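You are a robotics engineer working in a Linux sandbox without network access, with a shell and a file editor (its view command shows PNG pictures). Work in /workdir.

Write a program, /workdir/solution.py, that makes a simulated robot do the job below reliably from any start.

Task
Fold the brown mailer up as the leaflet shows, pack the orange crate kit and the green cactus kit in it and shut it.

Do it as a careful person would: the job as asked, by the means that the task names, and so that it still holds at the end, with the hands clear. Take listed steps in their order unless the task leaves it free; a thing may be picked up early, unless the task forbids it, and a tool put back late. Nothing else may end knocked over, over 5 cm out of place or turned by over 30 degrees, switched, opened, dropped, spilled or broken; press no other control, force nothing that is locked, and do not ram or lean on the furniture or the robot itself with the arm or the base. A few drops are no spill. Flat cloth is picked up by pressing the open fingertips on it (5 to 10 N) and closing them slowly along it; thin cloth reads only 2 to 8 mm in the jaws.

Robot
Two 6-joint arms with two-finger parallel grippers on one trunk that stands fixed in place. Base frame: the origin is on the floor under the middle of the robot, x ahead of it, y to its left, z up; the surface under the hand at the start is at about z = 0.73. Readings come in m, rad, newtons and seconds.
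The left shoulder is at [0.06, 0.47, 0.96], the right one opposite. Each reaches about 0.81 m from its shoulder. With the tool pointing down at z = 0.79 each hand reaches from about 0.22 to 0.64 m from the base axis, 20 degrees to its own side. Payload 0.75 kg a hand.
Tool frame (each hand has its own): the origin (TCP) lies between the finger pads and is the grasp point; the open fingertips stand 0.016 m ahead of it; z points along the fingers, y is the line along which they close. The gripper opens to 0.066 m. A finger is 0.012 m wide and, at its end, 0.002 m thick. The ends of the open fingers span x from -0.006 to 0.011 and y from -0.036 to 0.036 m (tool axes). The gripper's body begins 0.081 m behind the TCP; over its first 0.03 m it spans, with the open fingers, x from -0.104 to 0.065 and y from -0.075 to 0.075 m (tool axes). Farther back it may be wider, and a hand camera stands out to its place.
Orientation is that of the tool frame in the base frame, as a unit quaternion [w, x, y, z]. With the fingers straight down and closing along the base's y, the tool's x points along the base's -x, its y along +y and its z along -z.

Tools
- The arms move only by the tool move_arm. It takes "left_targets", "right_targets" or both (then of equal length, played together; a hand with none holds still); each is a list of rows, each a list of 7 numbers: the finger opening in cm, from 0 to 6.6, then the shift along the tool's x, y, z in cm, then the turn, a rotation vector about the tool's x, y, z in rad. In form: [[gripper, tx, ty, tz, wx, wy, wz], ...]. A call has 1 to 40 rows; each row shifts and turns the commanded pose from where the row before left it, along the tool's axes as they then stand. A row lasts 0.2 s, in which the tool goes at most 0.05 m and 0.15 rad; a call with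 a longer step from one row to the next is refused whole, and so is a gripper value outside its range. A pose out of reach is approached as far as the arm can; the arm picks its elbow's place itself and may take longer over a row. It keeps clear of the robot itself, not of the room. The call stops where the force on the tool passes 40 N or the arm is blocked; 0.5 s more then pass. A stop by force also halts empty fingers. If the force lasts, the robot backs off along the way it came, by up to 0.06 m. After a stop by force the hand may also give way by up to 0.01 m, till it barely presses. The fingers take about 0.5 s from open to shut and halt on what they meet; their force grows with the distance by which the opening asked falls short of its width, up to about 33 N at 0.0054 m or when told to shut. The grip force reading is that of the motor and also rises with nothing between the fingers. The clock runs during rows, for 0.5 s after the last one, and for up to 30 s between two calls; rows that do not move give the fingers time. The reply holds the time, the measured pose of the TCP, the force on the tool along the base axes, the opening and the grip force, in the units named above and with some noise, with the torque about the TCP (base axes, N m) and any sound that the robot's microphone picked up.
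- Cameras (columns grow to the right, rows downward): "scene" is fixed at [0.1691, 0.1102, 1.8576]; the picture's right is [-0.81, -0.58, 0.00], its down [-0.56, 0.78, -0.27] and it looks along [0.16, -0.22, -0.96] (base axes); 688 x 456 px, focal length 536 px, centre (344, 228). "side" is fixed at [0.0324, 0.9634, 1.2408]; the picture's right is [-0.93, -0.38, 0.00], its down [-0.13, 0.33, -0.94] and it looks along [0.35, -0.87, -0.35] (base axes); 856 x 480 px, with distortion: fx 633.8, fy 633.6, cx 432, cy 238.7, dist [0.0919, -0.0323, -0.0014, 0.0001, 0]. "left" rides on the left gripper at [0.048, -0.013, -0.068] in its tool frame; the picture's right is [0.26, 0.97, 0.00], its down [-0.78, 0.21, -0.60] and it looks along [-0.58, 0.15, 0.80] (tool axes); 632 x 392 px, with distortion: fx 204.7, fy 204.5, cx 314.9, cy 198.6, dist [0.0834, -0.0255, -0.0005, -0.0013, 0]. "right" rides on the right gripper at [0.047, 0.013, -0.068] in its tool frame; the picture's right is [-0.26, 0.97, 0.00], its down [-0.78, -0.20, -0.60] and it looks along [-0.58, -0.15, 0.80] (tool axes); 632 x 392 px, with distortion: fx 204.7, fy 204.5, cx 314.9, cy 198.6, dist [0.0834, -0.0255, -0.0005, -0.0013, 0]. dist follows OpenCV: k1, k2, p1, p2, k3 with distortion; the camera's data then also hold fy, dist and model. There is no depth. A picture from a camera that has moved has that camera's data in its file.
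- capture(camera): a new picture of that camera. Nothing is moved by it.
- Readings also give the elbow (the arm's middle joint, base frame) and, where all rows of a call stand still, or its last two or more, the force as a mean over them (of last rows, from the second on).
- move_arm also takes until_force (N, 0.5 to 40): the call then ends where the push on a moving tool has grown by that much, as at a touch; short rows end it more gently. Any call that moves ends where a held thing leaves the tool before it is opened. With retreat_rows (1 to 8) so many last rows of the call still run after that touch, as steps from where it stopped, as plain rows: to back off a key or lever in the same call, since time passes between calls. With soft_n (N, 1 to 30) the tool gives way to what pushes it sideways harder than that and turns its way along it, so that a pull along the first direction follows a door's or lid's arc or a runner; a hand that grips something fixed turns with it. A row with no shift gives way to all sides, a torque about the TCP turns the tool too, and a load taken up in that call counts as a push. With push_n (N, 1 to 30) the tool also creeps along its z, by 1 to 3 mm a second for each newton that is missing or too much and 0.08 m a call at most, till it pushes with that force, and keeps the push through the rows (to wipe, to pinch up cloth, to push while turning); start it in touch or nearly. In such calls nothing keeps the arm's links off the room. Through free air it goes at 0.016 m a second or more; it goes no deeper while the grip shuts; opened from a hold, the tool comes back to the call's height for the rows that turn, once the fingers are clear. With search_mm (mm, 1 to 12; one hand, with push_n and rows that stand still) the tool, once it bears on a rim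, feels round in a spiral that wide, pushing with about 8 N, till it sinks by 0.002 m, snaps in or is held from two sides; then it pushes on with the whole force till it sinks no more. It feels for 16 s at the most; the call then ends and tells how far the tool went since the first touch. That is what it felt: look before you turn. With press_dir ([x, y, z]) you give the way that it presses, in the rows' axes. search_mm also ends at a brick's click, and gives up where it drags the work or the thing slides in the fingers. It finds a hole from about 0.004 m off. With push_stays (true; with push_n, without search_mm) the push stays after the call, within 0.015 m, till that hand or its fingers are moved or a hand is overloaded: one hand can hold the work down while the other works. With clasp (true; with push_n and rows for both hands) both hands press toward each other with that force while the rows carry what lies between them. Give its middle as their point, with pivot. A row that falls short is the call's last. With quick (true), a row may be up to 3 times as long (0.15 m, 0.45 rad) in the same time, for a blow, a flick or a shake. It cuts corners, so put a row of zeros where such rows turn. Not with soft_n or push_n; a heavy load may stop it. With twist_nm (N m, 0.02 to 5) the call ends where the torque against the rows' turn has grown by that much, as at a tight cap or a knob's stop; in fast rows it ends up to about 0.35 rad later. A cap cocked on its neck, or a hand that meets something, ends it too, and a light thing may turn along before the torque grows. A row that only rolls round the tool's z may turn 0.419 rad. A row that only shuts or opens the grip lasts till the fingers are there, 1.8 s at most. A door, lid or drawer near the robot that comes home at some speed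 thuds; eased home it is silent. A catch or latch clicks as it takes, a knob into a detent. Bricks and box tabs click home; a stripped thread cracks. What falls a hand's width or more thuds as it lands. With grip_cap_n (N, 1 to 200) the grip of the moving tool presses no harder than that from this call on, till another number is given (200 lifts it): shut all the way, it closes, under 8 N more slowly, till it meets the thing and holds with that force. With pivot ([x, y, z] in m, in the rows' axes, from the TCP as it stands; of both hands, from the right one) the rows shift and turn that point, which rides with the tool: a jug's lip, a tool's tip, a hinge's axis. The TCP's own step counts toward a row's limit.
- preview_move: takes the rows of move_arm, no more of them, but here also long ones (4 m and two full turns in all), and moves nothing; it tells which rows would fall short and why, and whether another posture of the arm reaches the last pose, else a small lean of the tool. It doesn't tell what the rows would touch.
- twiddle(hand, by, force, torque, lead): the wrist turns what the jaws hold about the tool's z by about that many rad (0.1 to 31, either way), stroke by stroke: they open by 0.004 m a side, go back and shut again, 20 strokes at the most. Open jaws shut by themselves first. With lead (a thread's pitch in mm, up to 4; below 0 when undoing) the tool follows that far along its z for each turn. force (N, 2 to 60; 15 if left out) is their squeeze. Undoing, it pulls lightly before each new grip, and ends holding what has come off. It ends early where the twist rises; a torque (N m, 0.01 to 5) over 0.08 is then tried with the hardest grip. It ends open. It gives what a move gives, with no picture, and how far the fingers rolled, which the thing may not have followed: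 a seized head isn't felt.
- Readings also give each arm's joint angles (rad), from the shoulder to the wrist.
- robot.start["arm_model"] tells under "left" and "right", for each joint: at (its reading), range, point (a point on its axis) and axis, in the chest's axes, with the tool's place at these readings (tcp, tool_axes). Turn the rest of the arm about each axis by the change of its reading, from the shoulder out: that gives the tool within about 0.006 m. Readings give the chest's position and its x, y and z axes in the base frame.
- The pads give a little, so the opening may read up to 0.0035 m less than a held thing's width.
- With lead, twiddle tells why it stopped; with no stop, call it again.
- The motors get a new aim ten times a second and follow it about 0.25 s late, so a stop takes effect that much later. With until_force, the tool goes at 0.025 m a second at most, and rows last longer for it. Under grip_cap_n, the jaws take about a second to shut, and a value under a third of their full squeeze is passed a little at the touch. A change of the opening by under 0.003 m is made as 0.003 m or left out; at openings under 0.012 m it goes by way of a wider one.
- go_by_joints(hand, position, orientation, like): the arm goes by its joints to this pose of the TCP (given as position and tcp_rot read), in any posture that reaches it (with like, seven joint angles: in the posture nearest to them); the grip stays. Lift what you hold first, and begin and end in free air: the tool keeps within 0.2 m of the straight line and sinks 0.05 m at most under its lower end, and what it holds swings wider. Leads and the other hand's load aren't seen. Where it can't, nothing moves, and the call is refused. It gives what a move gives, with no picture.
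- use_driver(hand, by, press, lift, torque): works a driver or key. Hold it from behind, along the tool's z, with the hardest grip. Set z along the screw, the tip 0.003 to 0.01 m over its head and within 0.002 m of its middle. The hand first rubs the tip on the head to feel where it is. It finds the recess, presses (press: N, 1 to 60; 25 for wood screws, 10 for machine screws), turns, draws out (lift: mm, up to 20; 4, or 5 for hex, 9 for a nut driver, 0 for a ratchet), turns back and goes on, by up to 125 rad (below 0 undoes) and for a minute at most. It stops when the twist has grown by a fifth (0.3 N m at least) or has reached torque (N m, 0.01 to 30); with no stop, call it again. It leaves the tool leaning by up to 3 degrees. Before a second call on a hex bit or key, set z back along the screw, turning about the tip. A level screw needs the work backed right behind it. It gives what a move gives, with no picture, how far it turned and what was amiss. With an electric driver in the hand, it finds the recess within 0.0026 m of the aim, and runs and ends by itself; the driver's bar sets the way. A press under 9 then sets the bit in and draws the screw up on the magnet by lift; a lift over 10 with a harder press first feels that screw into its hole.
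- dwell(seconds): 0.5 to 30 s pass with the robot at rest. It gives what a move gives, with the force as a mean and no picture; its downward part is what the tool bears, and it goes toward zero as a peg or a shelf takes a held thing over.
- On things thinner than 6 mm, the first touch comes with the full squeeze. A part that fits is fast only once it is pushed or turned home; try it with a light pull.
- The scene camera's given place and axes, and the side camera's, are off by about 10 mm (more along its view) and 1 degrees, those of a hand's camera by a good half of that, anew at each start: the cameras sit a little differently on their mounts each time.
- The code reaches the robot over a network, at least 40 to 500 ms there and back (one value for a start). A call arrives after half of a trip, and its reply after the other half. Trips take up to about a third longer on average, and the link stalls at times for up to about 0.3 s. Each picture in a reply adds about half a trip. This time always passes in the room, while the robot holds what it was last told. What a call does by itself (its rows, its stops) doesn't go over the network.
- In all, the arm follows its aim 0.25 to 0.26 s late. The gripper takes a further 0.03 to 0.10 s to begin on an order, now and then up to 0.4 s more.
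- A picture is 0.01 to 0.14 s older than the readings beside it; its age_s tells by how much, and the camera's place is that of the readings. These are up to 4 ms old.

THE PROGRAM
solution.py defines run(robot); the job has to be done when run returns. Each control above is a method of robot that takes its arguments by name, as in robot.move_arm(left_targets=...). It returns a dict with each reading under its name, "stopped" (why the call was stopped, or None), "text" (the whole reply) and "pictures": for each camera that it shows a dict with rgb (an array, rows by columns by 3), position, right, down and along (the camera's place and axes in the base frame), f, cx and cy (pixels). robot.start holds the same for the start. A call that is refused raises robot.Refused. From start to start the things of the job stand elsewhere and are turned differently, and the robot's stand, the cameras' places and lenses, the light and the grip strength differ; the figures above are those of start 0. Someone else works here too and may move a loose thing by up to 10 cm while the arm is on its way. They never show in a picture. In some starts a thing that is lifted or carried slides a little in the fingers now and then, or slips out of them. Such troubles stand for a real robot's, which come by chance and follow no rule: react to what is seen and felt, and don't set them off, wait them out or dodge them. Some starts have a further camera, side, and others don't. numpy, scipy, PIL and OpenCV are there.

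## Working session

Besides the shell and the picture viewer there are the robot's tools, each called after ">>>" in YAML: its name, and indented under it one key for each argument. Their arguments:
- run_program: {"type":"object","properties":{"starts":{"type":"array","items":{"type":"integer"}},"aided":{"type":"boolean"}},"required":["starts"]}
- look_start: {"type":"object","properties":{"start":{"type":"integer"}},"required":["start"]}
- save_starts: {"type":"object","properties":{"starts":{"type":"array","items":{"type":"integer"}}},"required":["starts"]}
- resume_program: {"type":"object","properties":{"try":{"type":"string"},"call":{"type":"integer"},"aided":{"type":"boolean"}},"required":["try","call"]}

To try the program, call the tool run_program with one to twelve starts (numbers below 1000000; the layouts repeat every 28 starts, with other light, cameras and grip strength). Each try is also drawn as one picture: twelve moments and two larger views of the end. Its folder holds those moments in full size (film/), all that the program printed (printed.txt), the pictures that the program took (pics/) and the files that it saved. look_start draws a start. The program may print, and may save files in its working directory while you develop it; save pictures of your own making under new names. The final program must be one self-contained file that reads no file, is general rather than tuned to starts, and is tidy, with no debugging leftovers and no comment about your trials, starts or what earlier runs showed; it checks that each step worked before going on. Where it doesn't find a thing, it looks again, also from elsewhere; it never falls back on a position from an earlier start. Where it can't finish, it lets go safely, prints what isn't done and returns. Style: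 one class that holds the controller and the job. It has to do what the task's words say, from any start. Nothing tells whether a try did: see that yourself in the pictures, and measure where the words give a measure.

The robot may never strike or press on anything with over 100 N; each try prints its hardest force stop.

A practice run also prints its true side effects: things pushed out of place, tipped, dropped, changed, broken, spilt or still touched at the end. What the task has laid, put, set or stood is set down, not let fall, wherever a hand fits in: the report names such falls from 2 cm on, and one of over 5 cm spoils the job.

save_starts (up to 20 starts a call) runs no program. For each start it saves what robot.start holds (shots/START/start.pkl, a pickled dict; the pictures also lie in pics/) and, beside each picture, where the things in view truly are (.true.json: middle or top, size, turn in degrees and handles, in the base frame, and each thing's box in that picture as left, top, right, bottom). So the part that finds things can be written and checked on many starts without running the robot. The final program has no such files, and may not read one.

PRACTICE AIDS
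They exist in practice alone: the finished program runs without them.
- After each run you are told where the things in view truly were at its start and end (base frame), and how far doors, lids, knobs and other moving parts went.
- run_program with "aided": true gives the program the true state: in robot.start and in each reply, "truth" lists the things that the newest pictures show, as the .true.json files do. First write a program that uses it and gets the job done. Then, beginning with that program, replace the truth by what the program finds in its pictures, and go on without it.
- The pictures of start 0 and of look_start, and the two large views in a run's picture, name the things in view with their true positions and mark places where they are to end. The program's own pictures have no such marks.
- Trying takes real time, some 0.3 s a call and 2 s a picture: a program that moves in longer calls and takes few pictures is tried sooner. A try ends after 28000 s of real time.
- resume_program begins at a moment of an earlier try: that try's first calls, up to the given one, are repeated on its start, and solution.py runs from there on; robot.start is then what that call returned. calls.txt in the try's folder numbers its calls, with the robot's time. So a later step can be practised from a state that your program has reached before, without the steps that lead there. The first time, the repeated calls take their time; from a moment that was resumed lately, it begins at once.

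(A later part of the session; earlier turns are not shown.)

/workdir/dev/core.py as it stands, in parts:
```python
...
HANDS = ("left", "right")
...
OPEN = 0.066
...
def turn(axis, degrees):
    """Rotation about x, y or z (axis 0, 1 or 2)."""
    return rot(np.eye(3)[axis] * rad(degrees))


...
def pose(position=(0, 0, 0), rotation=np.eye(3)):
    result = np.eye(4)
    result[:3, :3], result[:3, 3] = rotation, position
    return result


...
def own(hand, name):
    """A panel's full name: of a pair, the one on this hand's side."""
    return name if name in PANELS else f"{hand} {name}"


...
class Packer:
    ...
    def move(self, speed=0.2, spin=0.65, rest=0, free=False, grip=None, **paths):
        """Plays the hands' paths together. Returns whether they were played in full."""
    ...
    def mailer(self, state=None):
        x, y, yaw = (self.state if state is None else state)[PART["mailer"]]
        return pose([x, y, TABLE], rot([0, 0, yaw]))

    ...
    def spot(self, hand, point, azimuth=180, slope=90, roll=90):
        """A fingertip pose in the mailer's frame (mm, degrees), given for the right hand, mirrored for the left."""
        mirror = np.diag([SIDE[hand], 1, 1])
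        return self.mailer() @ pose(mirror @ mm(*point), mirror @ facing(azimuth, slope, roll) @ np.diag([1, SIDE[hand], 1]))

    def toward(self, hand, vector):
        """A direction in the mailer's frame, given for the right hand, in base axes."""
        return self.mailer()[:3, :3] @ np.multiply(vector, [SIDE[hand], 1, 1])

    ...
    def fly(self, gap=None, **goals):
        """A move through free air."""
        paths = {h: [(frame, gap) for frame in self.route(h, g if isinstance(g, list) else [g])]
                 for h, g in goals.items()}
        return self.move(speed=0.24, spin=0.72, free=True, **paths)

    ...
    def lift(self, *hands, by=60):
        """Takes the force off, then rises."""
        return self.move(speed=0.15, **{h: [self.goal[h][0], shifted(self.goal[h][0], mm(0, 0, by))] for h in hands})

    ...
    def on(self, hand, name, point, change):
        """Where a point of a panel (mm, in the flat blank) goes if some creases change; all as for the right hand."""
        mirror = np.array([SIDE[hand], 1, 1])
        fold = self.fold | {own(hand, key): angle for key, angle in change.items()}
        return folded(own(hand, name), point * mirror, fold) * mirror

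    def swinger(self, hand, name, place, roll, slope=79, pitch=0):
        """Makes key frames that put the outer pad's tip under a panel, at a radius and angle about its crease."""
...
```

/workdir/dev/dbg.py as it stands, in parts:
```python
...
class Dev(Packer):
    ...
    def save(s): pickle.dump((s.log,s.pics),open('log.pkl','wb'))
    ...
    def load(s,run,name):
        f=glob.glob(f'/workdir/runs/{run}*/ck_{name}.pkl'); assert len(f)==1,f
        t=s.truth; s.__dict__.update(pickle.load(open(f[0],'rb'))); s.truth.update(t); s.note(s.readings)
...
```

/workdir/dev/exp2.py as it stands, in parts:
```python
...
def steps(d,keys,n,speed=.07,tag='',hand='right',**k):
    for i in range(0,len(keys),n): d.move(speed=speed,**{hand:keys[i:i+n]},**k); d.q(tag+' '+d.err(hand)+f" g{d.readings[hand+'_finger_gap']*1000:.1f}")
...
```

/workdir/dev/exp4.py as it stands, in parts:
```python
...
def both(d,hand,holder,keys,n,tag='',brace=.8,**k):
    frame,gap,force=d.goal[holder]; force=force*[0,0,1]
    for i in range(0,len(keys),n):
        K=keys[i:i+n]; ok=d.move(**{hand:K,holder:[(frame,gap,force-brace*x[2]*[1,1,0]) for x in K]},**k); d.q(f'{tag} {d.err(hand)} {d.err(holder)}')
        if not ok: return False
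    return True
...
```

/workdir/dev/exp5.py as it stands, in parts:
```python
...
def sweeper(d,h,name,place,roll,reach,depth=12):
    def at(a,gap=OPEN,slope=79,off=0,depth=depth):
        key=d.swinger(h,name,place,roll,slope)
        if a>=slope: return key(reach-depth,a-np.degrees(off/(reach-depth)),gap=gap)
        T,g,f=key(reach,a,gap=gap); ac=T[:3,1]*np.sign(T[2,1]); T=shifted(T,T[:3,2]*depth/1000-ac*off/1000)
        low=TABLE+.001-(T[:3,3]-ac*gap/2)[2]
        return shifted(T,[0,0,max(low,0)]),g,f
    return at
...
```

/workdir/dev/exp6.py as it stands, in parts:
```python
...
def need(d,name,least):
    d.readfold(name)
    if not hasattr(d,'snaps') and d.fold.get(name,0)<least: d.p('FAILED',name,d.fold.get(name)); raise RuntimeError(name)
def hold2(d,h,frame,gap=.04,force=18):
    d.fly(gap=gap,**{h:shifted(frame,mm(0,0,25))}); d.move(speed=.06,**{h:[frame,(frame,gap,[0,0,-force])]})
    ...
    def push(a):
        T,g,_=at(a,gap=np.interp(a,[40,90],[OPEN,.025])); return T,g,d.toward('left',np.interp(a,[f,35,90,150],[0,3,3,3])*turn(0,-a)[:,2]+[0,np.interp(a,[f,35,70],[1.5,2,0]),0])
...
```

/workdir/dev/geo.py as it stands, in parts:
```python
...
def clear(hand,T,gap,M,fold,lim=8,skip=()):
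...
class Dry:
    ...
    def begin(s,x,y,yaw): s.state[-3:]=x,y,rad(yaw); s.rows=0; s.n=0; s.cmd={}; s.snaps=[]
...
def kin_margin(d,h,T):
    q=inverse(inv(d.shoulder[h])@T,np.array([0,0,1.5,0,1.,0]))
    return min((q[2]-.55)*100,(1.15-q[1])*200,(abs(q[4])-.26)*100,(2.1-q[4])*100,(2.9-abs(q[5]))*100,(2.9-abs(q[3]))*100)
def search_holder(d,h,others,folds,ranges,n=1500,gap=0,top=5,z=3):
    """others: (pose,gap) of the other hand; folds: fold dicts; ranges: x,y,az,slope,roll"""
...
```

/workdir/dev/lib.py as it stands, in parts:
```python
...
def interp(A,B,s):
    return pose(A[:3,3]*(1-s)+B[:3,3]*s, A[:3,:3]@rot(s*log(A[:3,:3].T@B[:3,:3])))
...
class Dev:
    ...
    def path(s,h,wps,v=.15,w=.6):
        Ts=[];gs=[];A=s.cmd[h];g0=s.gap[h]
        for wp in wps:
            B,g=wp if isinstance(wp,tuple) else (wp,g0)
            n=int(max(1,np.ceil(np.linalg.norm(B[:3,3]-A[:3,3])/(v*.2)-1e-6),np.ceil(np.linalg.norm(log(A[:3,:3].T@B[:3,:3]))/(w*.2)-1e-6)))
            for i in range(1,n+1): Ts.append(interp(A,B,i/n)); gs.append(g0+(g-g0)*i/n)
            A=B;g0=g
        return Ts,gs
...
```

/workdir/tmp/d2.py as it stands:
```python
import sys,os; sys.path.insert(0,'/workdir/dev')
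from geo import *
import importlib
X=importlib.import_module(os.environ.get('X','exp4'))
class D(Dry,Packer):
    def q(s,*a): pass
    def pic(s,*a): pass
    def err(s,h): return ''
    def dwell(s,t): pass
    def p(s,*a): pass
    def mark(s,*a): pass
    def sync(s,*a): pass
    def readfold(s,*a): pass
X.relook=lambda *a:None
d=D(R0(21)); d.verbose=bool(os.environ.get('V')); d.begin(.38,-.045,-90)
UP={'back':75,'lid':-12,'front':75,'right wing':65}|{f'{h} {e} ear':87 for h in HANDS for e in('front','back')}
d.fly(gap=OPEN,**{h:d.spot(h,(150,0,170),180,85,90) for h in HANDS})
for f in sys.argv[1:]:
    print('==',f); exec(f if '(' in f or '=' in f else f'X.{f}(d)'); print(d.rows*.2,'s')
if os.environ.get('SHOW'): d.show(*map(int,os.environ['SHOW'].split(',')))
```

>>> resume_program:
  try: "029_start49"
  call: 167
  aided: true

```text
start 49: the program ran to its end; ended at 343 s after 20 calls; force stops 0; side effects: mailer is still touched; mailer right side is still touched; mailer right inner is still touched; picture: runs/030_start49/film.png
truly, at the start (base frame, m): brown mailer middle [0.297, -0.045, 0.731], turned -93.0 degrees; orange crate kit middle [0.491, 0.193, 0.738], turned -96.0 degrees; brown mailer inside top [0.301, -0.046, 0.733], turned -93.0 degrees; green cactus kit middle [0.346, 0.296, 0.739], turned -103.0 degrees; pink-potted cactus middle [0.43, 0.365, 0.753], turned -81.0 degrees; blue-potted cactus middle [0.49, 0.365, 0.745], turned -63.0 degrees; yellow-potted cactus middle [0.49, 0.425, 0.747], turned -72.0 degrees; red-potted cactus middle [0.43, 0.425, 0.745], turned -90.0 degrees; white-potted cactus middle [0.55, 0.365, 0.749], turned -45.0 degrees; black-potted cactus middle [0.55, 0.425, 0.753],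 turned -54.0 degrees; bare slate base middle [0.487, 0.55, 0.738], turned -90.0 degrees; brown mailer front wall middle [0.209, -0.04, 0.731], turned to 0.0 degrees (shut 90.0, open 0.0); brown mailer right outer wall middle [0.29, -0.165, 0.731], turned to -0.0 degrees (shut 90.0, open 0.0); brown mailer back wall middle [0.385, -0.051, 0.731], turned to -0.0 degrees (shut 90.0, open 0.0); brown mailer right front ear middle [0.204, -0.15, 0.731], turned to -0.0 degrees (shut 90.0, open 0.0); brown mailer right wall top middle [0.288, -0.2, 0.731], turned to 0.0 degrees (shut 90.0, open 0.0)
truly, at the end (base frame, m): brown mailer middle [0.406, -0.044, 0.731], turned -98.0 degrees; orange crate kit middle [0.51, 0.195, 0.738], turned -78.0 degrees; brown mailer inside top [0.41, -0.045, 0.733], turned -98.0 degrees; green cactus kit middle [0.346, 0.296, 0.739], turned -103.0 degrees; brown mailer right inner wall middle [0.396, -0.116, 0.771], turned to 114.1 degrees (shut 90.0, open 0.0); brown mailer right outer wall middle [0.394, -0.132, 0.763], turned to 89.4 degrees (shut 90.0, open 0.0); brown mailer right front ear middle [0.359, -0.124, 0.765], turned to 89.4 degrees (shut 90.0, open 0.0); brown mailer right wall top middle [0.394, -0.13, 0.797], turned to 44.5 degrees (shut 90.0, open 0.0); brown mailer right back ear middle [0.43, -0.134, 0.765], turned to 89.4 degrees (shut 90.0, open 0.0); brown mailer front wall middle [0.346, -0.036, 0.762], turned to 82.0 degrees (shut 90.0, open 0.0); brown mailer left outer wall middle [0.423, 0.075, 0.732], turned to 0.2 degrees (shut 90.0, open 0.0); brown mailer back wall middle [0.467, -0.053, 0.763], turned to 81.5 degrees (shut 90.0, open 0.0); brown mailer left front ear middle [0.36, 0.073, 0.761], turned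 to -4.4 degrees (shut 90.0, open 0.0); brown mailer left back ear middle [0.482, 0.056, 0.761], turned to -1.0 degrees (shut 90.0, open 0.0); brown mailer left wall top middle [0.428, 0.109, 0.732], turned to -0.0 degrees (shut 90.0, open 0.0); brown mailer right lid wing middle [0.46, -0.147, 0.851], turned to 41.7 degrees (shut 90.0, open 0.0)
truly, parts that move: brown mailer front wall turns from 90 (shut) to 0 (open) degrees: 0 at the start, 0 to 82.1 on the way, 82 at the end; brown mailer right outer wall turns from 90 (shut) to 0 (open) degrees: -0 at the start, -0 to 90.5 on the way, 89.4 at the end; brown mailer back wall turns from 90 (shut) to 0 (open) degrees: -0 at the start, -0 to 81.6 on the way, 81.5 at the end; brown mailer right front ear turns from 90 (shut) to 0 (open) degrees: -0 at the start, -0 to 90 on the way, 89.4 at the end; brown mailer right wall top turns from 90 (shut) to 0 (open) degrees: 0 at the start, 0 to 61.3 on the way, 44.5 at the end; brown mailer right inner wall turns from 90 (shut) to 0 (open) degrees: 118.5 at the start, 114.1 to 124.3 on the way, 114.1 at the end; brown mailer right back ear turns from 90 (shut) to 0 (open) degrees: 89.4 at the start, 89.4 to 90 on the way, 89.4 at the end; brown mailer left outer wall turns from 90 (shut) to 0 (open) degrees: 0 at the start, 0 to 0.2 on the way, 0.2 at the end
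```

```bash
cd /workdir; dev/L 30 | sed -E 's/ (lbe|lfe|lid|rbe|rfe|rlw)=[-0-9]+//g'
```

```text
169 315s shut g7.8 f29.3 r e[1.6 0.8 -0.7] F[7.8 10.3 -1.9] | 0.407 -0.043 -98.0 0 bw=81 fw=82 riw=123 row=90 rwt=57
170 316s cap9 g8.5 f10.8 r e[1.5 0.9 -0.7] F[7.7 8. -1.5] | 0.407 -0.043 -98.0 0 bw=81 fw=82 riw=121 row=90 rwt=58
171 317s down 12 g8.5 f9.7 r e[1.2 0.6 -0.8] F[2.7 3.1 0.5] | 0.407 -0.044 -98.0 0 bw=81 fw=82 riw=120 row=90 rwt=59
172 318s down 20 g8.5 f10.2 r e[1.3 0.6 -1.] F[7.2 9.8 8.3] | 0.407 -0.044 -98.0 0 bw=81 fw=82 riw=120 row=90 rwt=60
173 320s down 26 g8.5 f10.2 r e[1.2 0.5 -1.1] F[7.7 8.1 11.2] | 0.407 -0.044 -98.0 0 bw=81 fw=82 riw=119 row=90 rwt=60
174 321s down 32 g8.8 f11.1 r e[0. 0.5 -3.6] F[8.7 10.9 13.4] | 0.407 -0.044 -98.0 0 bw=81 fw=82 riw=119 row=90 rwt=61
175 325s dwelt g8.5 f10.3 r e[-1. 0.2 -5.1] F[7.9 9.9 13.3] | 0.406 -0.044 -98.0 0 bw=81 fw=82 riw=118 row=90 rwt=61
178 329s shut g7.8 f33.0 r e[0.6 0.4 0.5] F[5. 7.9 0.3] | 0.406 -0.044 -98.0 0 bw=81 fw=82 riw=122 row=90 rwt=57
179 330s cap13 g8.3 f14.5 r e[0.6 0.4 0.5] F[3.8 4.7 -0.2] | 0.406 -0.044 -98.0 0 bw=81 fw=82 riw=121 row=90 rwt=59
180 332s down 12 g8.3 f14.8 r e[0.5 0.3 0.4] F[5.5 7.1 2.7] | 0.406 -0.044 -98.0 0 bw=81 fw=82 riw=120 row=90 rwt=60
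181 333s down 20 g8.3 f14.6 r e[0.5 0.2 0.3] F[5.1 6.1 6.8] | 0.406 -0.044 -98.0 0 bw=81 fw=82 riw=120 row=90 rwt=60
182 335s down 26 g8.3 f14.5 r e[0.5 0.1 0.2] F[0.5 1.3 13.8] | 0.406 -0.044 -98.0 0 bw=81 fw=82 riw=119 row=90 rwt=60
183 336s down 32 g8.4 f14.5 r e[0.5 0.1 0.] F[4.5 8.5 20.9] | 0.406 -0.044 -98.0 0 bw=82 fw=82 riw=119 row=90 rwt=61
184 340s dwelt g8.4 f15.0 r e[0.4 -0.2 -0.6] F[2.9 3.3 19.] | 0.406 -0.044 -98.0 0 bw=82 fw=82 riw=118 row=90 rwt=61
186 343s opened g30.0 f0.8 r e[3.9 -0.3 -0.2] F[-6.2 -8.5 3.6] | 0.406 -0.044 -98.0 0 bw=82 fw=82 riw=114 row=89 rwt=44
```

```bash
cd /workdir; cat >> dev/exp6.py <<'E'
def square(d,h,top=98,f=5):
    d.sync(); d.readfold('back','front')
    def at(a,x=55,off=3,push=0):
        return d.spot(h,d.on(h,'back',(x,56.5+52,-off),{'back':a,'lid':0}),205,24,24),0,d.toward(h,[0,-push,0])
    d.fly(gap=0,**{h:[d.spot(h,(150,30,115),190,55,70),d.spot(h,(180,110,80),195,26,30),at(62,160)[0]]})
    d.move(speed=.1,**{h:[at(62)]})
    steps(d,[at(78),at(86,push=f/2),at(90,push=f),at(90,push=f*1.5)],1,hand=h,rest=1)
    d.move(speed=.03,**{h:[at(90),at(72)]}); d.move(speed=.15,**{h:[at(60),at(60,170)]}); d.q('left back')
    def ft(a,x=55,push=0): return d.spot(h,d.on(h,'front',(x,-56.5-52,-3),{'front':a}),160,45,90),0,d.toward(h,[0,push,0])
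    d.fly(**{h:[d.spot(h,(180,30,115),185,45,60),d.spot(h,(150,-95,110),170,45,90),ft(60)[0]]})
    steps(d,[ft(80),ft(86,push=f/2),ft(90,push=f),ft(90,push=f*1.5)],1,hand=h,rest=1)
    d.move(speed=.03,**{h:[ft(90),ft(72)]}); d.move(speed=.15,**{h:[ft(60),d.spot(h,(150,-95,110),170,45,90)]}); d.q('left front'); d.mark('squared')
def test31(d,h='right',y=-12):
    G=lambda:f"g{d.readings[h+'_finger_gap']*1000:.1f} f{d.readings[h+'_grasp_force']} "+d.err(h)
    J=lambda g,z,sl=90:(d.spot(h,(89.5-g/2,y,z),180,sl,90)@pose(rotation=turn(1,-15)),g/1000)
    d.move(speed=.08,**{h:[J(22,14),J(22,28)]}); d.move(rest=2,**{h:(J(10,28)[0],0)}); d.move(rest=1,grip=12,**{h:(J(10,28)[0],0,[0,0,-15])}); d.q('shut '+G())
    d.lift('left',by=85); square(d,'left')
    for f in (20,26,32,38):
        ok=d.move(rest=2,**{h:(J(10,28)[0],0,[0,0,-f])}); d.q(f'down {f} '+G())
        if not ok or 'click' in d.heard: break
    d.dwell(3); d.q('dwelt '+G()); d.move(**{h:(J(10,20)[0],0)})
    d.move(speed=.05,grip=200,rest=3,**{h:[J(g,14) for g in (16,22,30)]}); d.q('opened '+G()); d.pic(h)
E
X=exp6 python3 tmp/d2.py "d.fold=UP|{'back':81,'front':82,'right outer':90,'right top':90,'right inner':90,'left front ear':0,'left back ear':0}" "d.fly(gap=.04,left=d.spot('left',(36,-8,3),180,76,180))" "d.readings['right_grasp_force']=0" test31 | tmp/F | grep -v 'r\.f'
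cat > solution.py <<'E'
import sys; sys.path.insert(0,'/workdir/dev')
from dbg import *
import exp6 as X
def run(robot):
    d=Dev(robot)
    try: d.load('029_start49','rightdeep'); d.ncall=167; X.test31(d)
    except RuntimeError: pass
    finally: d.save()
E
```

```text
== d.fold=UP|{'back':81,'front':82,'right outer':90,'right top':90,'right inner':90,'left front ear':0,'left back ear':0}
== d.fly(gap=.04,left=d.spot('left',(36,-8,3),180,76,180))
2 fly:577 l 12 l.rail/lw=8
== d.readings['right_grasp_force']=0
== test31
6 test31:146>lift:586 l 4 HANDS 11 cmd 21 l.rail/lw=8
8 test31:146>square:135 l 6 left Q2LIM 1.21 l.rail/lw=1
9 square:136>steps:8 l 2 left Q2LIM 1.18 l.f-/lw=-1 l.rail/lw=1 l.f-/back=2 l.f-/lid=1 l.d405/lw=5
10 square:136>steps:8 l 1 l.f+/back=-1 l.f+/lid=2 l.f-/back=-1 l.f-/lid=1 l.f-/lw=2 l.rail/lw=2 l.d405/lw=4
11 square:136>steps:8 l 1 l.f+/back=-1 l.f+/lid=-1 l.f+/lw=3 l.f-/back=-1 l.f-/lid=-1 l.f-/lw=3 l.rail/lw=0 l.d405/lw=2
12 square:136>steps:8 l 1 l.f+/back=-1 l.f+/lid=-1 l.f+/lw=3 l.f-/back=-1 l.f-/lid=-1 l.f-/lw=3 l.rail/lw=0 l.d405/lw=2
13 test31:146>square:137 l 4 left Q2LIM 1.17 l.f+/back=-1 l.f+/lid=-1 l.f+/lw=3 l.f-/back=-1 l.f-/lid=-1 l.f-/lw=-1 l.rail/lw=-0 l.d405/lw=2
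14 test31:146>square:137 l 5 left Q2LIM 1.22 l.rail/lw=3
16 square:140>steps:8 l 2 left SING q5=0.24..0.25 l.f+/front=-1 l.f-/front=-1
17 square:140>steps:8 l 1 left SING q5=0.24..0.24 l.f+/front=-1 l.f-/front=-1
18 square:140>steps:8 l 1 left SING q5=0.24..0.24 l.f+/front=-1 l.f-/front=-1
19 square:140>steps:8 l 1 left SING q5=0.24..0.24 l.f+/front=-1 l.f-/front=-1
20 test31:146>square:141 l 4 left SING q5=0.24..0.25 l.f+/front=-1 l.f-/front=-1
```

```bash
cd /workdir; sed -i "s/{'back':a,'lid':0}),205,24,24)/{'back':a,'lid':0}),203,28,24)/; s/(x,56.5+52,-off)/(x,56.5+56,-off)/; s/{'front':a}),160,45,90),0/{'front':a}),165,55,90),0/" dev/exp6.py; X=exp6 python3 tmp/d2.py "d.fold=UP|{'back':81,'front':82,'right outer':90,'right top':90,'right inner':90,'left front ear':0,'left back ear':0}" "d.fly(gap=.04,left=d.spot('left',(36,-8,3),180,76,180))" "d.readings['right_grasp_force']=0" test31 | tmp/F | grep  'LIM\|SING'
```

```text
8 test31:146>square:135 l 6 left Q2LIM 1.15 l.f-/lw=3 l.rail/lw=2
14 test31:146>square:137 l 5 left Q2LIM 1.16 l.rail/lw=0
15 square:139>fly:577 l 16 left SING q5=0.18..1.23 JUMP 0.55 
16 square:140>steps:8 l 2 left SING q5=0.20..0.22 l.f+/front=-1 l.f-/front=-1
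17 square:140>steps:8 l 1 left SING q5=0.23..0.23 l.f+/front=-1 l.f-/front=-1
18 square:140>steps:8 l 1 left SING q5=0.24..0.24 l.f+/front=-1 l.f-/front=-1
19 square:140>steps:8 l 1 left SING q5=0.24..0.24 l.f+/front=-1 l.f-/front=-1
20 test31:146>square:141 l 4 left SING q5=0.21..0.24 l.f+/front=-1 l.f-/front=-1
21 test31:146>square:141 l 5 left SING q5=0.18..0.41 
```

>>> resume_program:
  try: "029_start49"
  call: 167
  aided: true

```text
start 49: the program ran to its end; ended at 356 s after 27 calls; force stops 0; side effects: mailer right side is still touched; mailer right inner is still touched; picture: runs/031_start49/film.png
truly, at the start (base frame, m): brown mailer middle [0.297, -0.045, 0.731], turned -93.0 degrees; orange crate kit middle [0.491, 0.193, 0.738], turned -96.0 degrees; brown mailer inside top [0.301, -0.046, 0.733], turned -93.0 degrees; green cactus kit middle [0.346, 0.296, 0.739], turned -103.0 degrees; pink-potted cactus middle [0.43, 0.365, 0.753], turned -81.0 degrees; blue-potted cactus middle [0.49, 0.365, 0.745], turned -63.0 degrees; yellow-potted cactus middle [0.49, 0.425, 0.747], turned -72.0 degrees; red-potted cactus middle [0.43, 0.425, 0.745], turned -90.0 degrees; white-potted cactus middle [0.55, 0.365, 0.749], turned -45.0 degrees; black-potted cactus middle [0.55, 0.425, 0.753], turned -54.0 degrees; bare slate base middle [0.487, 0.55, 0.738], turned -90.0 degrees; brown mailer front wall middle [0.209, -0.04, 0.731], turned to 0.0 degrees (shut 90.0, open 0.0); brown mailer right outer wall middle [0.29, -0.165, 0.731], turned to -0.0 degrees (shut 90.0, open 0.0); brown mailer back wall middle [0.385, -0.051, 0.731], turned to -0.0 degrees (shut 90.0, open 0.0); brown mailer right front ear middle [0.204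, -0.15, 0.731], turned to -0.0 degrees (shut 90.0, open 0.0); brown mailer right wall top middle [0.288, -0.2, 0.731], turned to 0.0 degrees (shut 90.0, open 0.0)
truly, at the end (base frame, m): brown mailer middle [0.411, -0.046, 0.731], turned -98.0 degrees; orange crate kit middle [0.524, 0.195, 0.738], turned -61.0 degrees; brown mailer inside top [0.415, -0.047, 0.733], turned -98.0 degrees; green cactus kit middle [0.346, 0.296, 0.739], turned -103.0 degrees; brown mailer right inner wall middle [0.4, -0.118, 0.771], turned to 114.4 degrees (shut 90.0, open 0.0); brown mailer right outer wall middle [0.398, -0.134, 0.763], turned to 89.4 degrees (shut 90.0, open 0.0); brown mailer right front ear middle [0.363, -0.126, 0.765], turned to 89.4 degrees (shut 90.0, open 0.0); brown mailer right wall top middle [0.398, -0.132, 0.797], turned to 44.2 degrees (shut 90.0, open 0.0); brown mailer right back ear middle [0.434, -0.136, 0.765], turned to 89.4 degrees (shut 90.0, open 0.0); brown mailer front wall middle [0.351, -0.038, 0.762], turned to 82.1 degrees (shut 90.0, open 0.0); brown mailer back wall middle [0.471, -0.055, 0.763], turned to 81.4 degrees (shut 90.0, open 0.0); brown mailer left front ear middle [0.365, 0.071, 0.761], turned to -4.4 degrees (shut 90.0, open 0.0); brown mailer right lid wing middle [0.463, -0.149, 0.851], turned to 41.7 degrees (shut 90.0, open 0.0); brown mailer lid middle [0.492, -0.058, 0.846], turned to -8.0 degrees (shut 90.0, open 0.0); brown mailer left wall top middle [0.433, 0.107, 0.732], turned to 0.0 degrees (shut 90.0, open 0.0); brown mailer left inner wall middle [0.438, 0.141, 0.732], turned to -0.0 degrees (shut 90.0, open 0.0)
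truly, parts that move: brown mailer front wall turns from 90 (shut) to 0 (open) degrees: 0 at the start, 0 to 82.1 on the way, 82.1 at the end; brown mailer right outer wall turns from 90 (shut) to 0 (open) degrees: -0 at the start, -0 to 90.5 on the way, 89.4 at the end; brown mailer back wall turns from 90 (shut) to 0 (open) degrees: -0 at the start, -0 to 81.7 on the way, 81.4 at the end; brown mailer right front ear turns from 90 (shut) to 0 (open) degrees: -0 at the start, -0 to 90 on the way, 89.4 at the end; brown mailer right wall top turns from 90 (shut) to 0 (open) degrees: 0 at the start, 0 to 61.4 on the way, 44.2 at the end; brown mailer right inner wall turns from 90 (shut) to 0 (open) degrees: 118.5 at the start, 114.4 to 124.3 on the way, 114.4 at the end; brown mailer right back ear turns from 90 (shut) to 0 (open) degrees: 89.4 at the start, 89.4 to 90 on the way, 89.4 at the end; brown mailer left outer wall turns from 90 (shut) to 0 (open) degrees: 0 at the start, -0.1 to 0.3 on the way, 0 at the end
```

```bash
cd /workdir; dev/L 31 | sed -E 's/ (lbe|lfe|lid|rbe|rfe|rlw)=[-0-9]+//g'
```

```text
170 316s shut g8.3 f14.5 r e[1.4 0.6 -0.6] F[2.9 3.8 2.4] | 0.407 -0.043 -98.0 0 bw=81 fw=82 riw=121 row=90 rwt=59
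 TEXT left hand out of reach, approached as far as the arm can: row 24 (row 24: joint 2 at its end (1 is at the shoulder); short by 0.006 m and 0.035 rad)
 TEXT left hand out of reach, approached as far as the arm can: row 1 (row 1: joint 2 at its end (1 is at the shoulder); short by 0.011 m and 0.017 rad)
 TEXT left hand out of reach, approached as far as the arm can: row 2 (row 2: joint 2 at its end (1 is at the shoulder); short by 0.015 m and 0.017 rad)
174 325s l e[0. 0. 0.] F[5.5 -2.1 0.5] g0.0 | 0.406 -0.046 -98.0 0 bw=81 fw=82 llw=-1 riw=119 row=90 rwt=60
 TEXT left hand out of reach, approached as far as the arm can: row 2 (row 2: joint 2 at its end (1 is at the shoulder); short by 0.008 m and 0.017 rad)
175 326s l e[0. 0. 0.] F[5.2 -2.9 -0.1] g0.0 | 0.406 -0.046 -98.0 0 bw=81 fw=82 llw=-1 riw=119 row=90 rwt=60
 TEXT left hand out of reach, approached as far as the arm can: row 2 (row 2: joint 2 at its end (1 is at the shoulder); short by 0.017 m and 0.035 rad)
176 328s l e[0. 0. 0.] F[-3.6 2.5 2.8] g0.0 | 0.406 -0.046 -98.0 0 bw=81 fw=82 llw=-1 riw=119 row=90 rwt=60
 TEXT left hand out of reach, approached as far as the arm can: row 1 (row 1: joint 2 at its end (1 is at the shoulder); short by 0.009 m and 0.017 rad)
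177 328s l e[0. 0. 0.] F[-8. 3.7 3.2] g0.0 | 0.406 -0.046 -98.0 0 bw=81 fw=82 llw=-1 riw=119 row=90 rwt=60
 TEXT left hand out of reach, approached as far as the arm can: row 2 (row 2: joint 2 at its end (1 is at the shoulder); short by 0.007 m and 0.017 rad)
 TEXT left hand out of reach, approached as far as the arm can: row 1 (row 1: joint 2 at its end (1 is at the shoulder); short by 0.023 m and 0.017 rad)
179 330s left back | 0.405 -0.046 -98.0 0 bw=82 fw=82 llw=-1 riw=119 row=90 rwt=60
181 336s l e[-9.7 -2.5 0.9] F[-7.1 8. 2.9] g0.0 | 0.403 -0.047 -97.0 0 bw=82 fw=82 riw=119 row=90 rwt=60
182 337s l e[-0.7 0.4 2.6] F[-7. 4.3 3.5] g0.0 | 0.41 -0.05 -101.0 0 bw=82 fw=82 riw=119 row=90 rwt=60
183 338s l e[12.8 6.5 4.7] F[-8.4 5.9 4.2] g0.0 | 0.419 -0.054 -107.0 0 bw=82 fw=82 riw=119 row=90 rwt=60
184 340s l e[25.8 11.8 4.8] F[-8.1 6.5 2.6] g0.0 | 0.424 -0.057 -110.0 0 bw=82 fw=82 riw=119 row=90 rwt=60
186 344s left front | 0.407 -0.052 -98.0 0 bw=82 fw=82 riw=119 row=90 rwt=61
CHECKPOINT squared call 186 clock 343.6
187 345s down 20 g8.5 f11.2 r e[1.4 -6.3 -2.3] F[4.1 3. 10.3] | 0.407 -0.052 -98.0 0 bw=82 fw=82 riw=119 row=90 rwt=61
188 346s down 26 g8.5 f11.4 r e[1.2 -6.3 -2.9] F[3.7 4.1 14.1] | 0.407 -0.052 -98.0 0 bw=82 fw=82 riw=119 row=90 rwt=61
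189 348s down 32 g8.8 f11.8 r e[0.2 -7.2 -5.8] F[4.6 6. 16.1] | 0.407 -0.052 0.733 -99.0 1 bw=82 fw=82 riw=119 row=90 rwt=61
190 349s down 38 g9.0 f12.4 r e[-1.9 -8.5 -9.8] F[5.6 7.3 15.9] | 0.406 -0.054 -99.0 0 bw=82 fw=82 riw=118 row=90 rwt=61
191 352s dwelt g8.5 f11.4 r e[-3.3 -9.7 -12.1] F[6.4 7. 14.3] | 0.405 -0.055 -99.0 0 bw=82 fw=82 riw=118 row=90 rwt=61
193 356s opened g30.0 f0.3 r e[3.3 -0.8 -1.2] F[-4.2 -7. 2.7] | 0.411 -0.046 -98.0 0 bw=81 fw=82 riw=114 row=89 rwt=44
```

```bash
cd /workdir; cat > dev/exp7.py <<'E'
from exp6 import *
import exp6
from exp4 import both
def top(d,h,N=7,holder=(36,-8,180,76,180)):
    o=HANDS[h=='left']; d.sync()
    d.fly(gap=OPEN,**{h:d.spot(h,(190,0,110),180,79,90),o:d.spot(o,(holder[0]+5,holder[1],100),*holder[2:])})
    hold2(d,o,d.spot(o,(*holder[:2],3),*holder[2:]))
    key=d.swinger(h,'top',0,90); r=69
    d.fly(gap=OPEN,**{h:key(r+6,0,25)[0]})
    d.move(speed=.04,**{h:[key(r+6,0,-2.5),key(r+1,0,-2.5)]})
    both(d,h,o,[key(r,0,-2,p) for p in np.linspace(0,N,4)[1:]],3,'press')
    both(d,h,o,[key(r,a,0,np.interp(a,[15,40],[N,N-3])) for a in np.linspace(5,75,12)],3,'pry')
    d.move(**{h:[key(r,75),key(r+10,75,4),key(r+20,75,8)],o:(*d.goal[o][:2],[0,0,-18])}); d.q('released'); need(d,own(h,'top'),15)
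    d.fold[own(h,'top')]=0
    at0=sweeper(d,h,'top',0,90,69,14); at=lambda a,**k:at0(a,np.interp(a,[40,100,150],[OPEN,.034,.024]),np.interp(a,[90,150],[79,65]),**k)
    d.move(speed=.1,**{h:[at(25,off=10,depth=-10),at(25,off=10)]})
    steps(d,[at(a) for a in np.linspace(28,168,15)],5,hand=h); d.dwell(2); d.q('top')
    d.move(speed=.12,**{h:[at(a) for a in (130,110)]}); d.move(speed=.02,**{h:[at(a) for a in (90,75)]}); d.fly(gap=OPEN,**{h:d.spot(h,(150,0,85),180,79,90)}); d.q('L'); d.fold[own(h,'top')]=88; d.pic(h); d.mark(h+'top')
E
cat > solution.py <<'E'
import sys; sys.path.insert(0,'/workdir/dev')
from dbg import *
import exp7 as X
def run(robot):
    d=Dev(robot)
    try: d.load('027_start49','rightears'); d.ncall=118; X.top(d,'right')
    except RuntimeError: pass
    finally: d.save()
E
```

```text
(no output)
```

>>> resume_program:
  try: "027_start49"
  call: 118
  aided: true

```text
start 49: the program ran to its end; ended at 235 s after 11 calls; force stops 1, the hardest at 40 N; side effects: mailer is still touched; picture: runs/032_start49/film.png
truly, at the start (base frame, m): brown mailer middle [0.297, -0.045, 0.731], turned -93.0 degrees; orange crate kit middle [0.491, 0.193, 0.738], turned -96.0 degrees; brown mailer inside top [0.301, -0.046, 0.733], turned -93.0 degrees; green cactus kit middle [0.346, 0.296, 0.739], turned -103.0 degrees; pink-potted cactus middle [0.43, 0.365, 0.753], turned -81.0 degrees; blue-potted cactus middle [0.49, 0.365, 0.745], turned -63.0 degrees; yellow-potted cactus middle [0.49, 0.425, 0.747], turned -72.0 degrees; red-potted cactus middle [0.43, 0.425, 0.745], turned -90.0 degrees; white-potted cactus middle [0.55, 0.365, 0.749], turned -45.0 degrees; black-potted cactus middle [0.55, 0.425, 0.753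], turned -54.0 degrees; bare slate base middle [0.487, 0.55, 0.738], turned -90.0 degrees; brown mailer front wall middle [0.209, -0.04, 0.731], turned to 0.0 degrees (shut 90.0, open 0.0); brown mailer right outer wall middle [0.29, -0.165, 0.731], turned to -0.0 degrees (shut 90.0, open 0.0); brown mailer back wall middle [0.385, -0.051, 0.731], turned to -0.0 degrees (shut 90.0, open 0.0); brown mailer right front ear middle [0.204, -0.15, 0.731], turned to -0.0 degrees (shut 90.0, open 0.0); brown mailer right wall top middle [0.288, -0.2, 0.731], turned to 0.0 degrees (shut 90.0, open 0.0)
truly, at the end (base frame, m): brown mailer middle [0.406, -0.042, 0.731], turned -99.0 degrees; orange crate kit middle [0.509, 0.195, 0.738], turned -79.0 degrees; brown mailer inside top [0.41, -0.042, 0.733], turned -99.0 degrees; green cactus kit middle [0.346, 0.296, 0.739], turned -103.0 degrees; brown mailer left outer wall middle [0.424, 0.077, 0.731], turned to 0.0 degrees (shut 90.0, open 0.0); brown mailer front wall middle [0.34, -0.032, 0.761], turned to 70.7 degrees (shut 90.0, open 0.0); brown mailer left front ear middle [0.355, 0.077, 0.759], turned to -4.5 degrees (shut 90.0, open 0.0); brown mailer back wall middle [0.478, -0.053, 0.758], turned to 58.1 degrees (shut 90.0, open 0.0); brown mailer left back ear middle [0.495, 0.056, 0.757], turned to -1.1 degrees (shut 90.0, open 0.0); brown mailer right back ear middle [0.443, -0.137, 0.77], turned to 82.8 degrees (shut 90.0, open 0.0); brown mailer right front ear middle [0.35, -0.123, 0.768], turned to 80.8 degrees (shut 90.0, open 0.0); brown mailer left wall top middle [0.43, 0.111, 0.732], turned to 0.0 degrees (shut 90.0, open 0.0); brown mailer right inner wall middle [0.377, -0.227, 0.741], turned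 to 0.9 degrees (shut 90.0, open 0.0); brown mailer right wall top middle [0.382, -0.195, 0.733], turned to 14.2 degrees (shut 90.0, open 0.0); brown mailer right outer wall middle [0.388, -0.16, 0.732], turned to 0.2 degrees (shut 90.0, open 0.0); brown mailer right lid wing middle [0.502, -0.149, 0.839], turned to 50.9 degrees (shut 90.0, open 0.0)
truly, parts that move: brown mailer front wall turns from 90 (shut) to 0 (open) degrees: 0 at the start, 0 to 142.6 on the way, 70.7 at the end; brown mailer right outer wall turns from 90 (shut) to 0 (open) degrees: -0 at the start, -0 to 1 on the way, 0.2 at the end; brown mailer back wall turns from 90 (shut) to 0 (open) degrees: -0 at the start, -0 to 136.2 on the way, 58.1 at the end; brown mailer right front ear turns from 90 (shut) to 0 (open) degrees: -0 at the start, -17 to 144.6 on the way, 80.8 at the end; brown mailer right wall top turns from 90 (shut) to 0 (open) degrees: 0 at the start, -0.1 to 39.6 on the way, 14.2 at the end; brown mailer left outer wall turns from 90 (shut) to 0 (open) degrees: 0.1 at the start, -0 to 0.4 on the way, 0 at the end; brown mailer left front ear turns from 90 (shut) to 0 (open) degrees: 1 at the start, -17 to 1 on the way, -4.5 at the end; brown mailer left wall top turns from 90 (shut) to 0 (open) degrees: 0 at the start, 0 to 0 on the way, 0 at the end
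```

```bash
cd /workdir; dev/L 32 | sed -E 's/ (lbe|lfe|lid|rbe|rfe|rlw|bw|fw)=[-0-9]+//g'
```

```text
124 228s press r e[-1.1 1.9 2.1] F[-7.2 -15.5 11.3] l e[2.3 2.4 0.1] F[2.4 8.4 25.2] | 0.406 -0.042 -99.0 0
125 229s pry r e[-1. 1.6 -2.] F[-1.8 -10.4 -5.] l e[2.2 2.3 0.3] F[3.1 7.5 24.2] | 0.406 -0.042 -99.0 0 riw=8 rwt=8
126 231s pry r e[-1.4 -0. -2.4] F[-2.3 -7.2 -3.5] l e[2.2 2.3 0.4] F[3. 4.7 22.3] | 0.406 -0.042 -99.0 0 riw=15 row=1 rwt=19
127 232s pry r e[-1.3 1. -1.5] F[-0.9 -4.7 -2.9] l e[2.1 2.2 0.5] F[-0.6 6.2 21.6] | 0.406 -0.042 -99.0 0 riw=16 rwt=40
128 234s pry r e[-3.1 1.2 -4.4] F[-6. -5.7 2.] l e[2.1 2.2 0.6] F[-4.2 6.2 23.] | 0.406 -0.042 -99.0 0 riw=1 rwt=14
129 235s released | 0.406 -0.042 -99.0 0 riw=1 rwt=14
FAILED right top 14.2
```

```bash
cd /workdir; python3 - <<'E'
s=open('dev/exp7.py').read()
s=s.replace("both(d,h,o,[key(r,a,0,np.interp(a,[15,40],[N,N-3])) for a in np.linspace(5,75,12)],3,'pry')","both(d,h,o,[key(r,a,0,N) for a in np.linspace(5,62,10)],5,'pry')")
s=s.replace("[key(r,75),key(r+10,75,4),key(r+20,75,8)]","[key(r,62),key(r+10,55,4),key(r+16,30,4)]").replace("'top'),15)","'top'),10)")
s=s.replace("at(25,off=10,depth=-10),at(25,off=10)","at(18,off=10,depth=-10),at(18,off=10)")
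s=s.replace("steps(d,[at(a) for a in np.linspace(28,168,15)],5,hand=h)","steps(d,[(*at(a)[:2],d.toward(h,np.interp(a,[20,30,60,100],[1,3,3,0])*(turn(1,-a)@[-1,0,.3]))) for a in np.linspace(24,168,16)],3,hand=h)")
open('dev/exp7.py','w').write(s)
E
```

```text
(no output)
```

>>> resume_program:
  try: "027_start49"
  call: 118
  aided: true

```text
start 49: the program ran to its end; ended at 233 s after 9 calls; force stops 0; side effects: mailer is still touched; picture: runs/033_start49/film.png
truly, at the start (base frame, m): brown mailer middle [0.297, -0.045, 0.731], turned -93.0 degrees; orange crate kit middle [0.491, 0.193, 0.738], turned -96.0 degrees; brown mailer inside top [0.301, -0.046, 0.733], turned -93.0 degrees; green cactus kit middle [0.346, 0.296, 0.739], turned -103.0 degrees; pink-potted cactus middle [0.43, 0.365, 0.753], turned -81.0 degrees; blue-potted cactus middle [0.49, 0.365, 0.745], turned -63.0 degrees; yellow-potted cactus middle [0.49, 0.425, 0.747], turned -72.0 degrees; red-potted cactus middle [0.43, 0.425, 0.745], turned -90.0 degrees; white-potted cactus middle [0.55, 0.365, 0.749], turned -45.0 degrees; black-potted cactus middle [0.55, 0.425, 0.753], turned -54.0 degrees; bare slate base middle [0.487, 0.55, 0.738], turned -90.0 degrees; brown mailer front wall middle [0.209, -0.04, 0.731], turned to 0.0 degrees (shut 90.0, open 0.0); brown mailer right outer wall middle [0.29, -0.165, 0.731], turned to -0.0 degrees (shut 90.0, open 0.0); brown mailer back wall middle [0.385, -0.051, 0.731], turned to -0.0 degrees (shut 90.0, open 0.0); brown mailer right front ear middle [0.204, -0.15, 0.731], turned to -0.0 degrees (shut 90.0, open 0.0); brown mailer right wall top middle [0.288, -0.2, 0.731], turned to 0.0 degrees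 (shut 90.0, open 0.0)
truly, at the end (base frame, m): brown mailer middle [0.406, -0.042, 0.731], turned -99.0 degrees; orange crate kit middle [0.509, 0.195, 0.738], turned -79.0 degrees; brown mailer inside top [0.41, -0.042, 0.733], turned -99.0 degrees; green cactus kit middle [0.346, 0.296, 0.739], turned -103.0 degrees; brown mailer right inner wall middle [0.377, -0.228, 0.74], turned to 17.4 degrees (shut 90.0, open 0.0); brown mailer left outer wall middle [0.424, 0.077, 0.732], turned to 0.0 degrees (shut 90.0, open 0.0); brown mailer right wall top middle [0.382, -0.195, 0.732], turned to -1.7 degrees (shut 90.0, open 0.0); brown mailer front wall middle [0.34, -0.032, 0.761], turned to 70.7 degrees (shut 90.0, open 0.0); brown mailer left front ear middle [0.355, 0.077, 0.759], turned to -4.5 degrees (shut 90.0, open 0.0); brown mailer back wall middle [0.478, -0.053, 0.758], turned to 58.1 degrees (shut 90.0, open 0.0); brown mailer right outer wall middle [0.388, -0.16, 0.732], turned to 0.2 degrees (shut 90.0, open 0.0); brown mailer left back ear middle [0.495, 0.056, 0.757], turned to -1.1 degrees (shut 90.0, open 0.0); brown mailer left wall top middle [0.429, 0.111, 0.732], turned to 0.0 degrees (shut 90.0, open 0.0); brown mailer right front ear middle [0.35, -0.123, 0.768], turned to 80.8 degrees (shut 90.0, open 0.0); brown mailer right back ear middle [0.443, -0.137, 0.77], turned to 82.8 degrees (shut 90.0, open 0.0); brown mailer left inner wall middle [0.435, 0.145, 0.732], turned to -0.0 degrees (shut 90.0, open 0.0)
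truly, parts that move: brown mailer front wall turns from 90 (shut) to 0 (open) degrees: 0 at the start, 0 to 70.7 on the way, 70.7 at the end; brown mailer right outer wall turns from 90 (shut) to 0 (open) degrees: -0 at the start, -0 to 0.2 on the way, 0.2 at the end; brown mailer back wall turns from 90 (shut) to 0 (open) degrees: -0 at the start, -0 to 58.1 on the way, 58.1 at the end; brown mailer right front ear turns from 90 (shut) to 0 (open) degrees: -0 at the start, -0 to 80.9 on the way, 80.8 at the end; brown mailer right wall top turns from 90 (shut) to 0 (open) degrees: 0 at the start, -1.7 to 14.9 on the way, -1.7 at the end; brown mailer right inner wall turns from 90 (shut) to 0 (open) degrees: -0.2 at the start, -0.2 to 17.4 on the way, 17.4 at the end; brown mailer left front ear turns from 90 (shut) to 0 (open) degrees: -4.5 at the start, -4.5 to -4.5 on the way, -4.5 at the end; brown mailer left outer wall turns from 90 (shut) to 0 (open) degrees: 0 at the start, 0 to 0 on the way, 0 at the end
```

```bash
cd /workdir; dev/L 33 | sed -E 's/ (lbe|lfe|lid|rbe|rfe|rlw|bw|fw)=[-0-9]+//g'
```

```text
124 228s press r e[-0.6 1.9 2.5] F[-6.4 -14.5 12.4] l e[3.1 2.1 0.2] F[-0.2 13.7 24.] | 0.406 -0.042 -99.0 0
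125 230s pry r e[-1.1 1.7 -1.3] F[-0.6 -10.3 -2.7] l e[2.9 2. 0.3] F[3.5 8.2 24.7] | 0.406 -0.042 -99.0 0 riw=16 rwt=15
126 231s pry r e[-6.7 7.8 -2.] F[-4.4 -4.3 0.4] l e[2.7 1.9 0.5] F[-2. 8.9 21.4] | 0.406 -0.042 -99.0 0 riw=17 rwt=-2
127 233s released | 0.406 -0.042 -99.0 0 riw=17 rwt=-2
FAILED right top -1.7
```

```bash
cd /workdir; cat > tmp/s2.py <<'E'
exec(open('/workdir/tmp/d2.py').read().split('for f in sys.argv')[0])
d.begin(.407,-.044,-98)
d.fold=UP|{'back':81,'front':82,'lid':-8,'right wing':42,'right outer':90,'right top':60,'right inner':120,'left front ear':0,'left back ear':0}
for y,p in((-30,-30),(-25,-22)):
    T=d.spot('right',(84.5,y,16),180,90,90)@pose(rotation=turn(1,p)); print(y,p,kin_margin(d,'right',T),clear('right',T,.009,d.mailer(),d.fold))
    search_holder(d,'left',[(T,.009)],[{k:v for k,v in d.fold.items() if not k.startswith('right') or 'wing' in k}],[(-82,-82),(0,40),(130,220),(25,70),(-100,200)],z=70,top=3)
E
python3 tmp/s2.py
```

```text
-30 -30 40.64416600933166 {('f+', 'front'): np.float64(-0.3134602925479255), ('f+', 'right top'): np.float64(0.7770894428158499), ('f+', 'right inner'): np.float64(0.4429257761307108), ('f+', 'right front ear'): np.float64(3.5463249636317373), ('f-', 'front'): np.float64(2.5591660899337167), ('f-', 'right outer'): np.float64(-0.457318438554593), ('f-', 'right top'): np.float64(-0.3260713184759776), ('f-', 'right front ear'): np.float64(0.8135242458395213)}
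[-82.   0. 184.  30. -39.] min,kin+15,hand-8,card,table [19. 31. 20. 19. 56.]
[-82.  11. 178.  29. -42.] min,kin+15,hand-8,card,table [18. 36. 18. 19. 55.]
[-82.  11. 185.  42. -58.] min,kin+15,hand-8,card,table [ 9. 21.  9. 11. 85.]
-25 -22 39.804625099144864 {('f+', 'front'): np.float64(0.14807575135500128), ('f+', 'right top'): np.float64(0.9094382935160659), ('f+', 'right inner'): np.float64(0.44102405440683023), ('f+', 'right front ear'): np.float64(3.6829195105750188), ('f-', 'front'): np.float64(2.7172392095435516), ('f-', 'right outer'): np.float64(-0.49973336217481723), ('f-', 'right top'): np.float64(-0.2574837716515135), ('f-', 'right front ear'): np.float64(0.49696972740862244)}
[-82.   7. 176.  28. 157.] min,kin+15,hand-8,card,table [ 6. 40.  6.  6. 21.]
[-82.  33. 158.  27. 142.] min,kin+15,hand-8,card,table [ 3. 29.  3.  5. 25.]
[-82.  18. 168.  32. 144.] min,kin+15,hand-8,card,table [ 3. 41.  5.  3. 37.]
```

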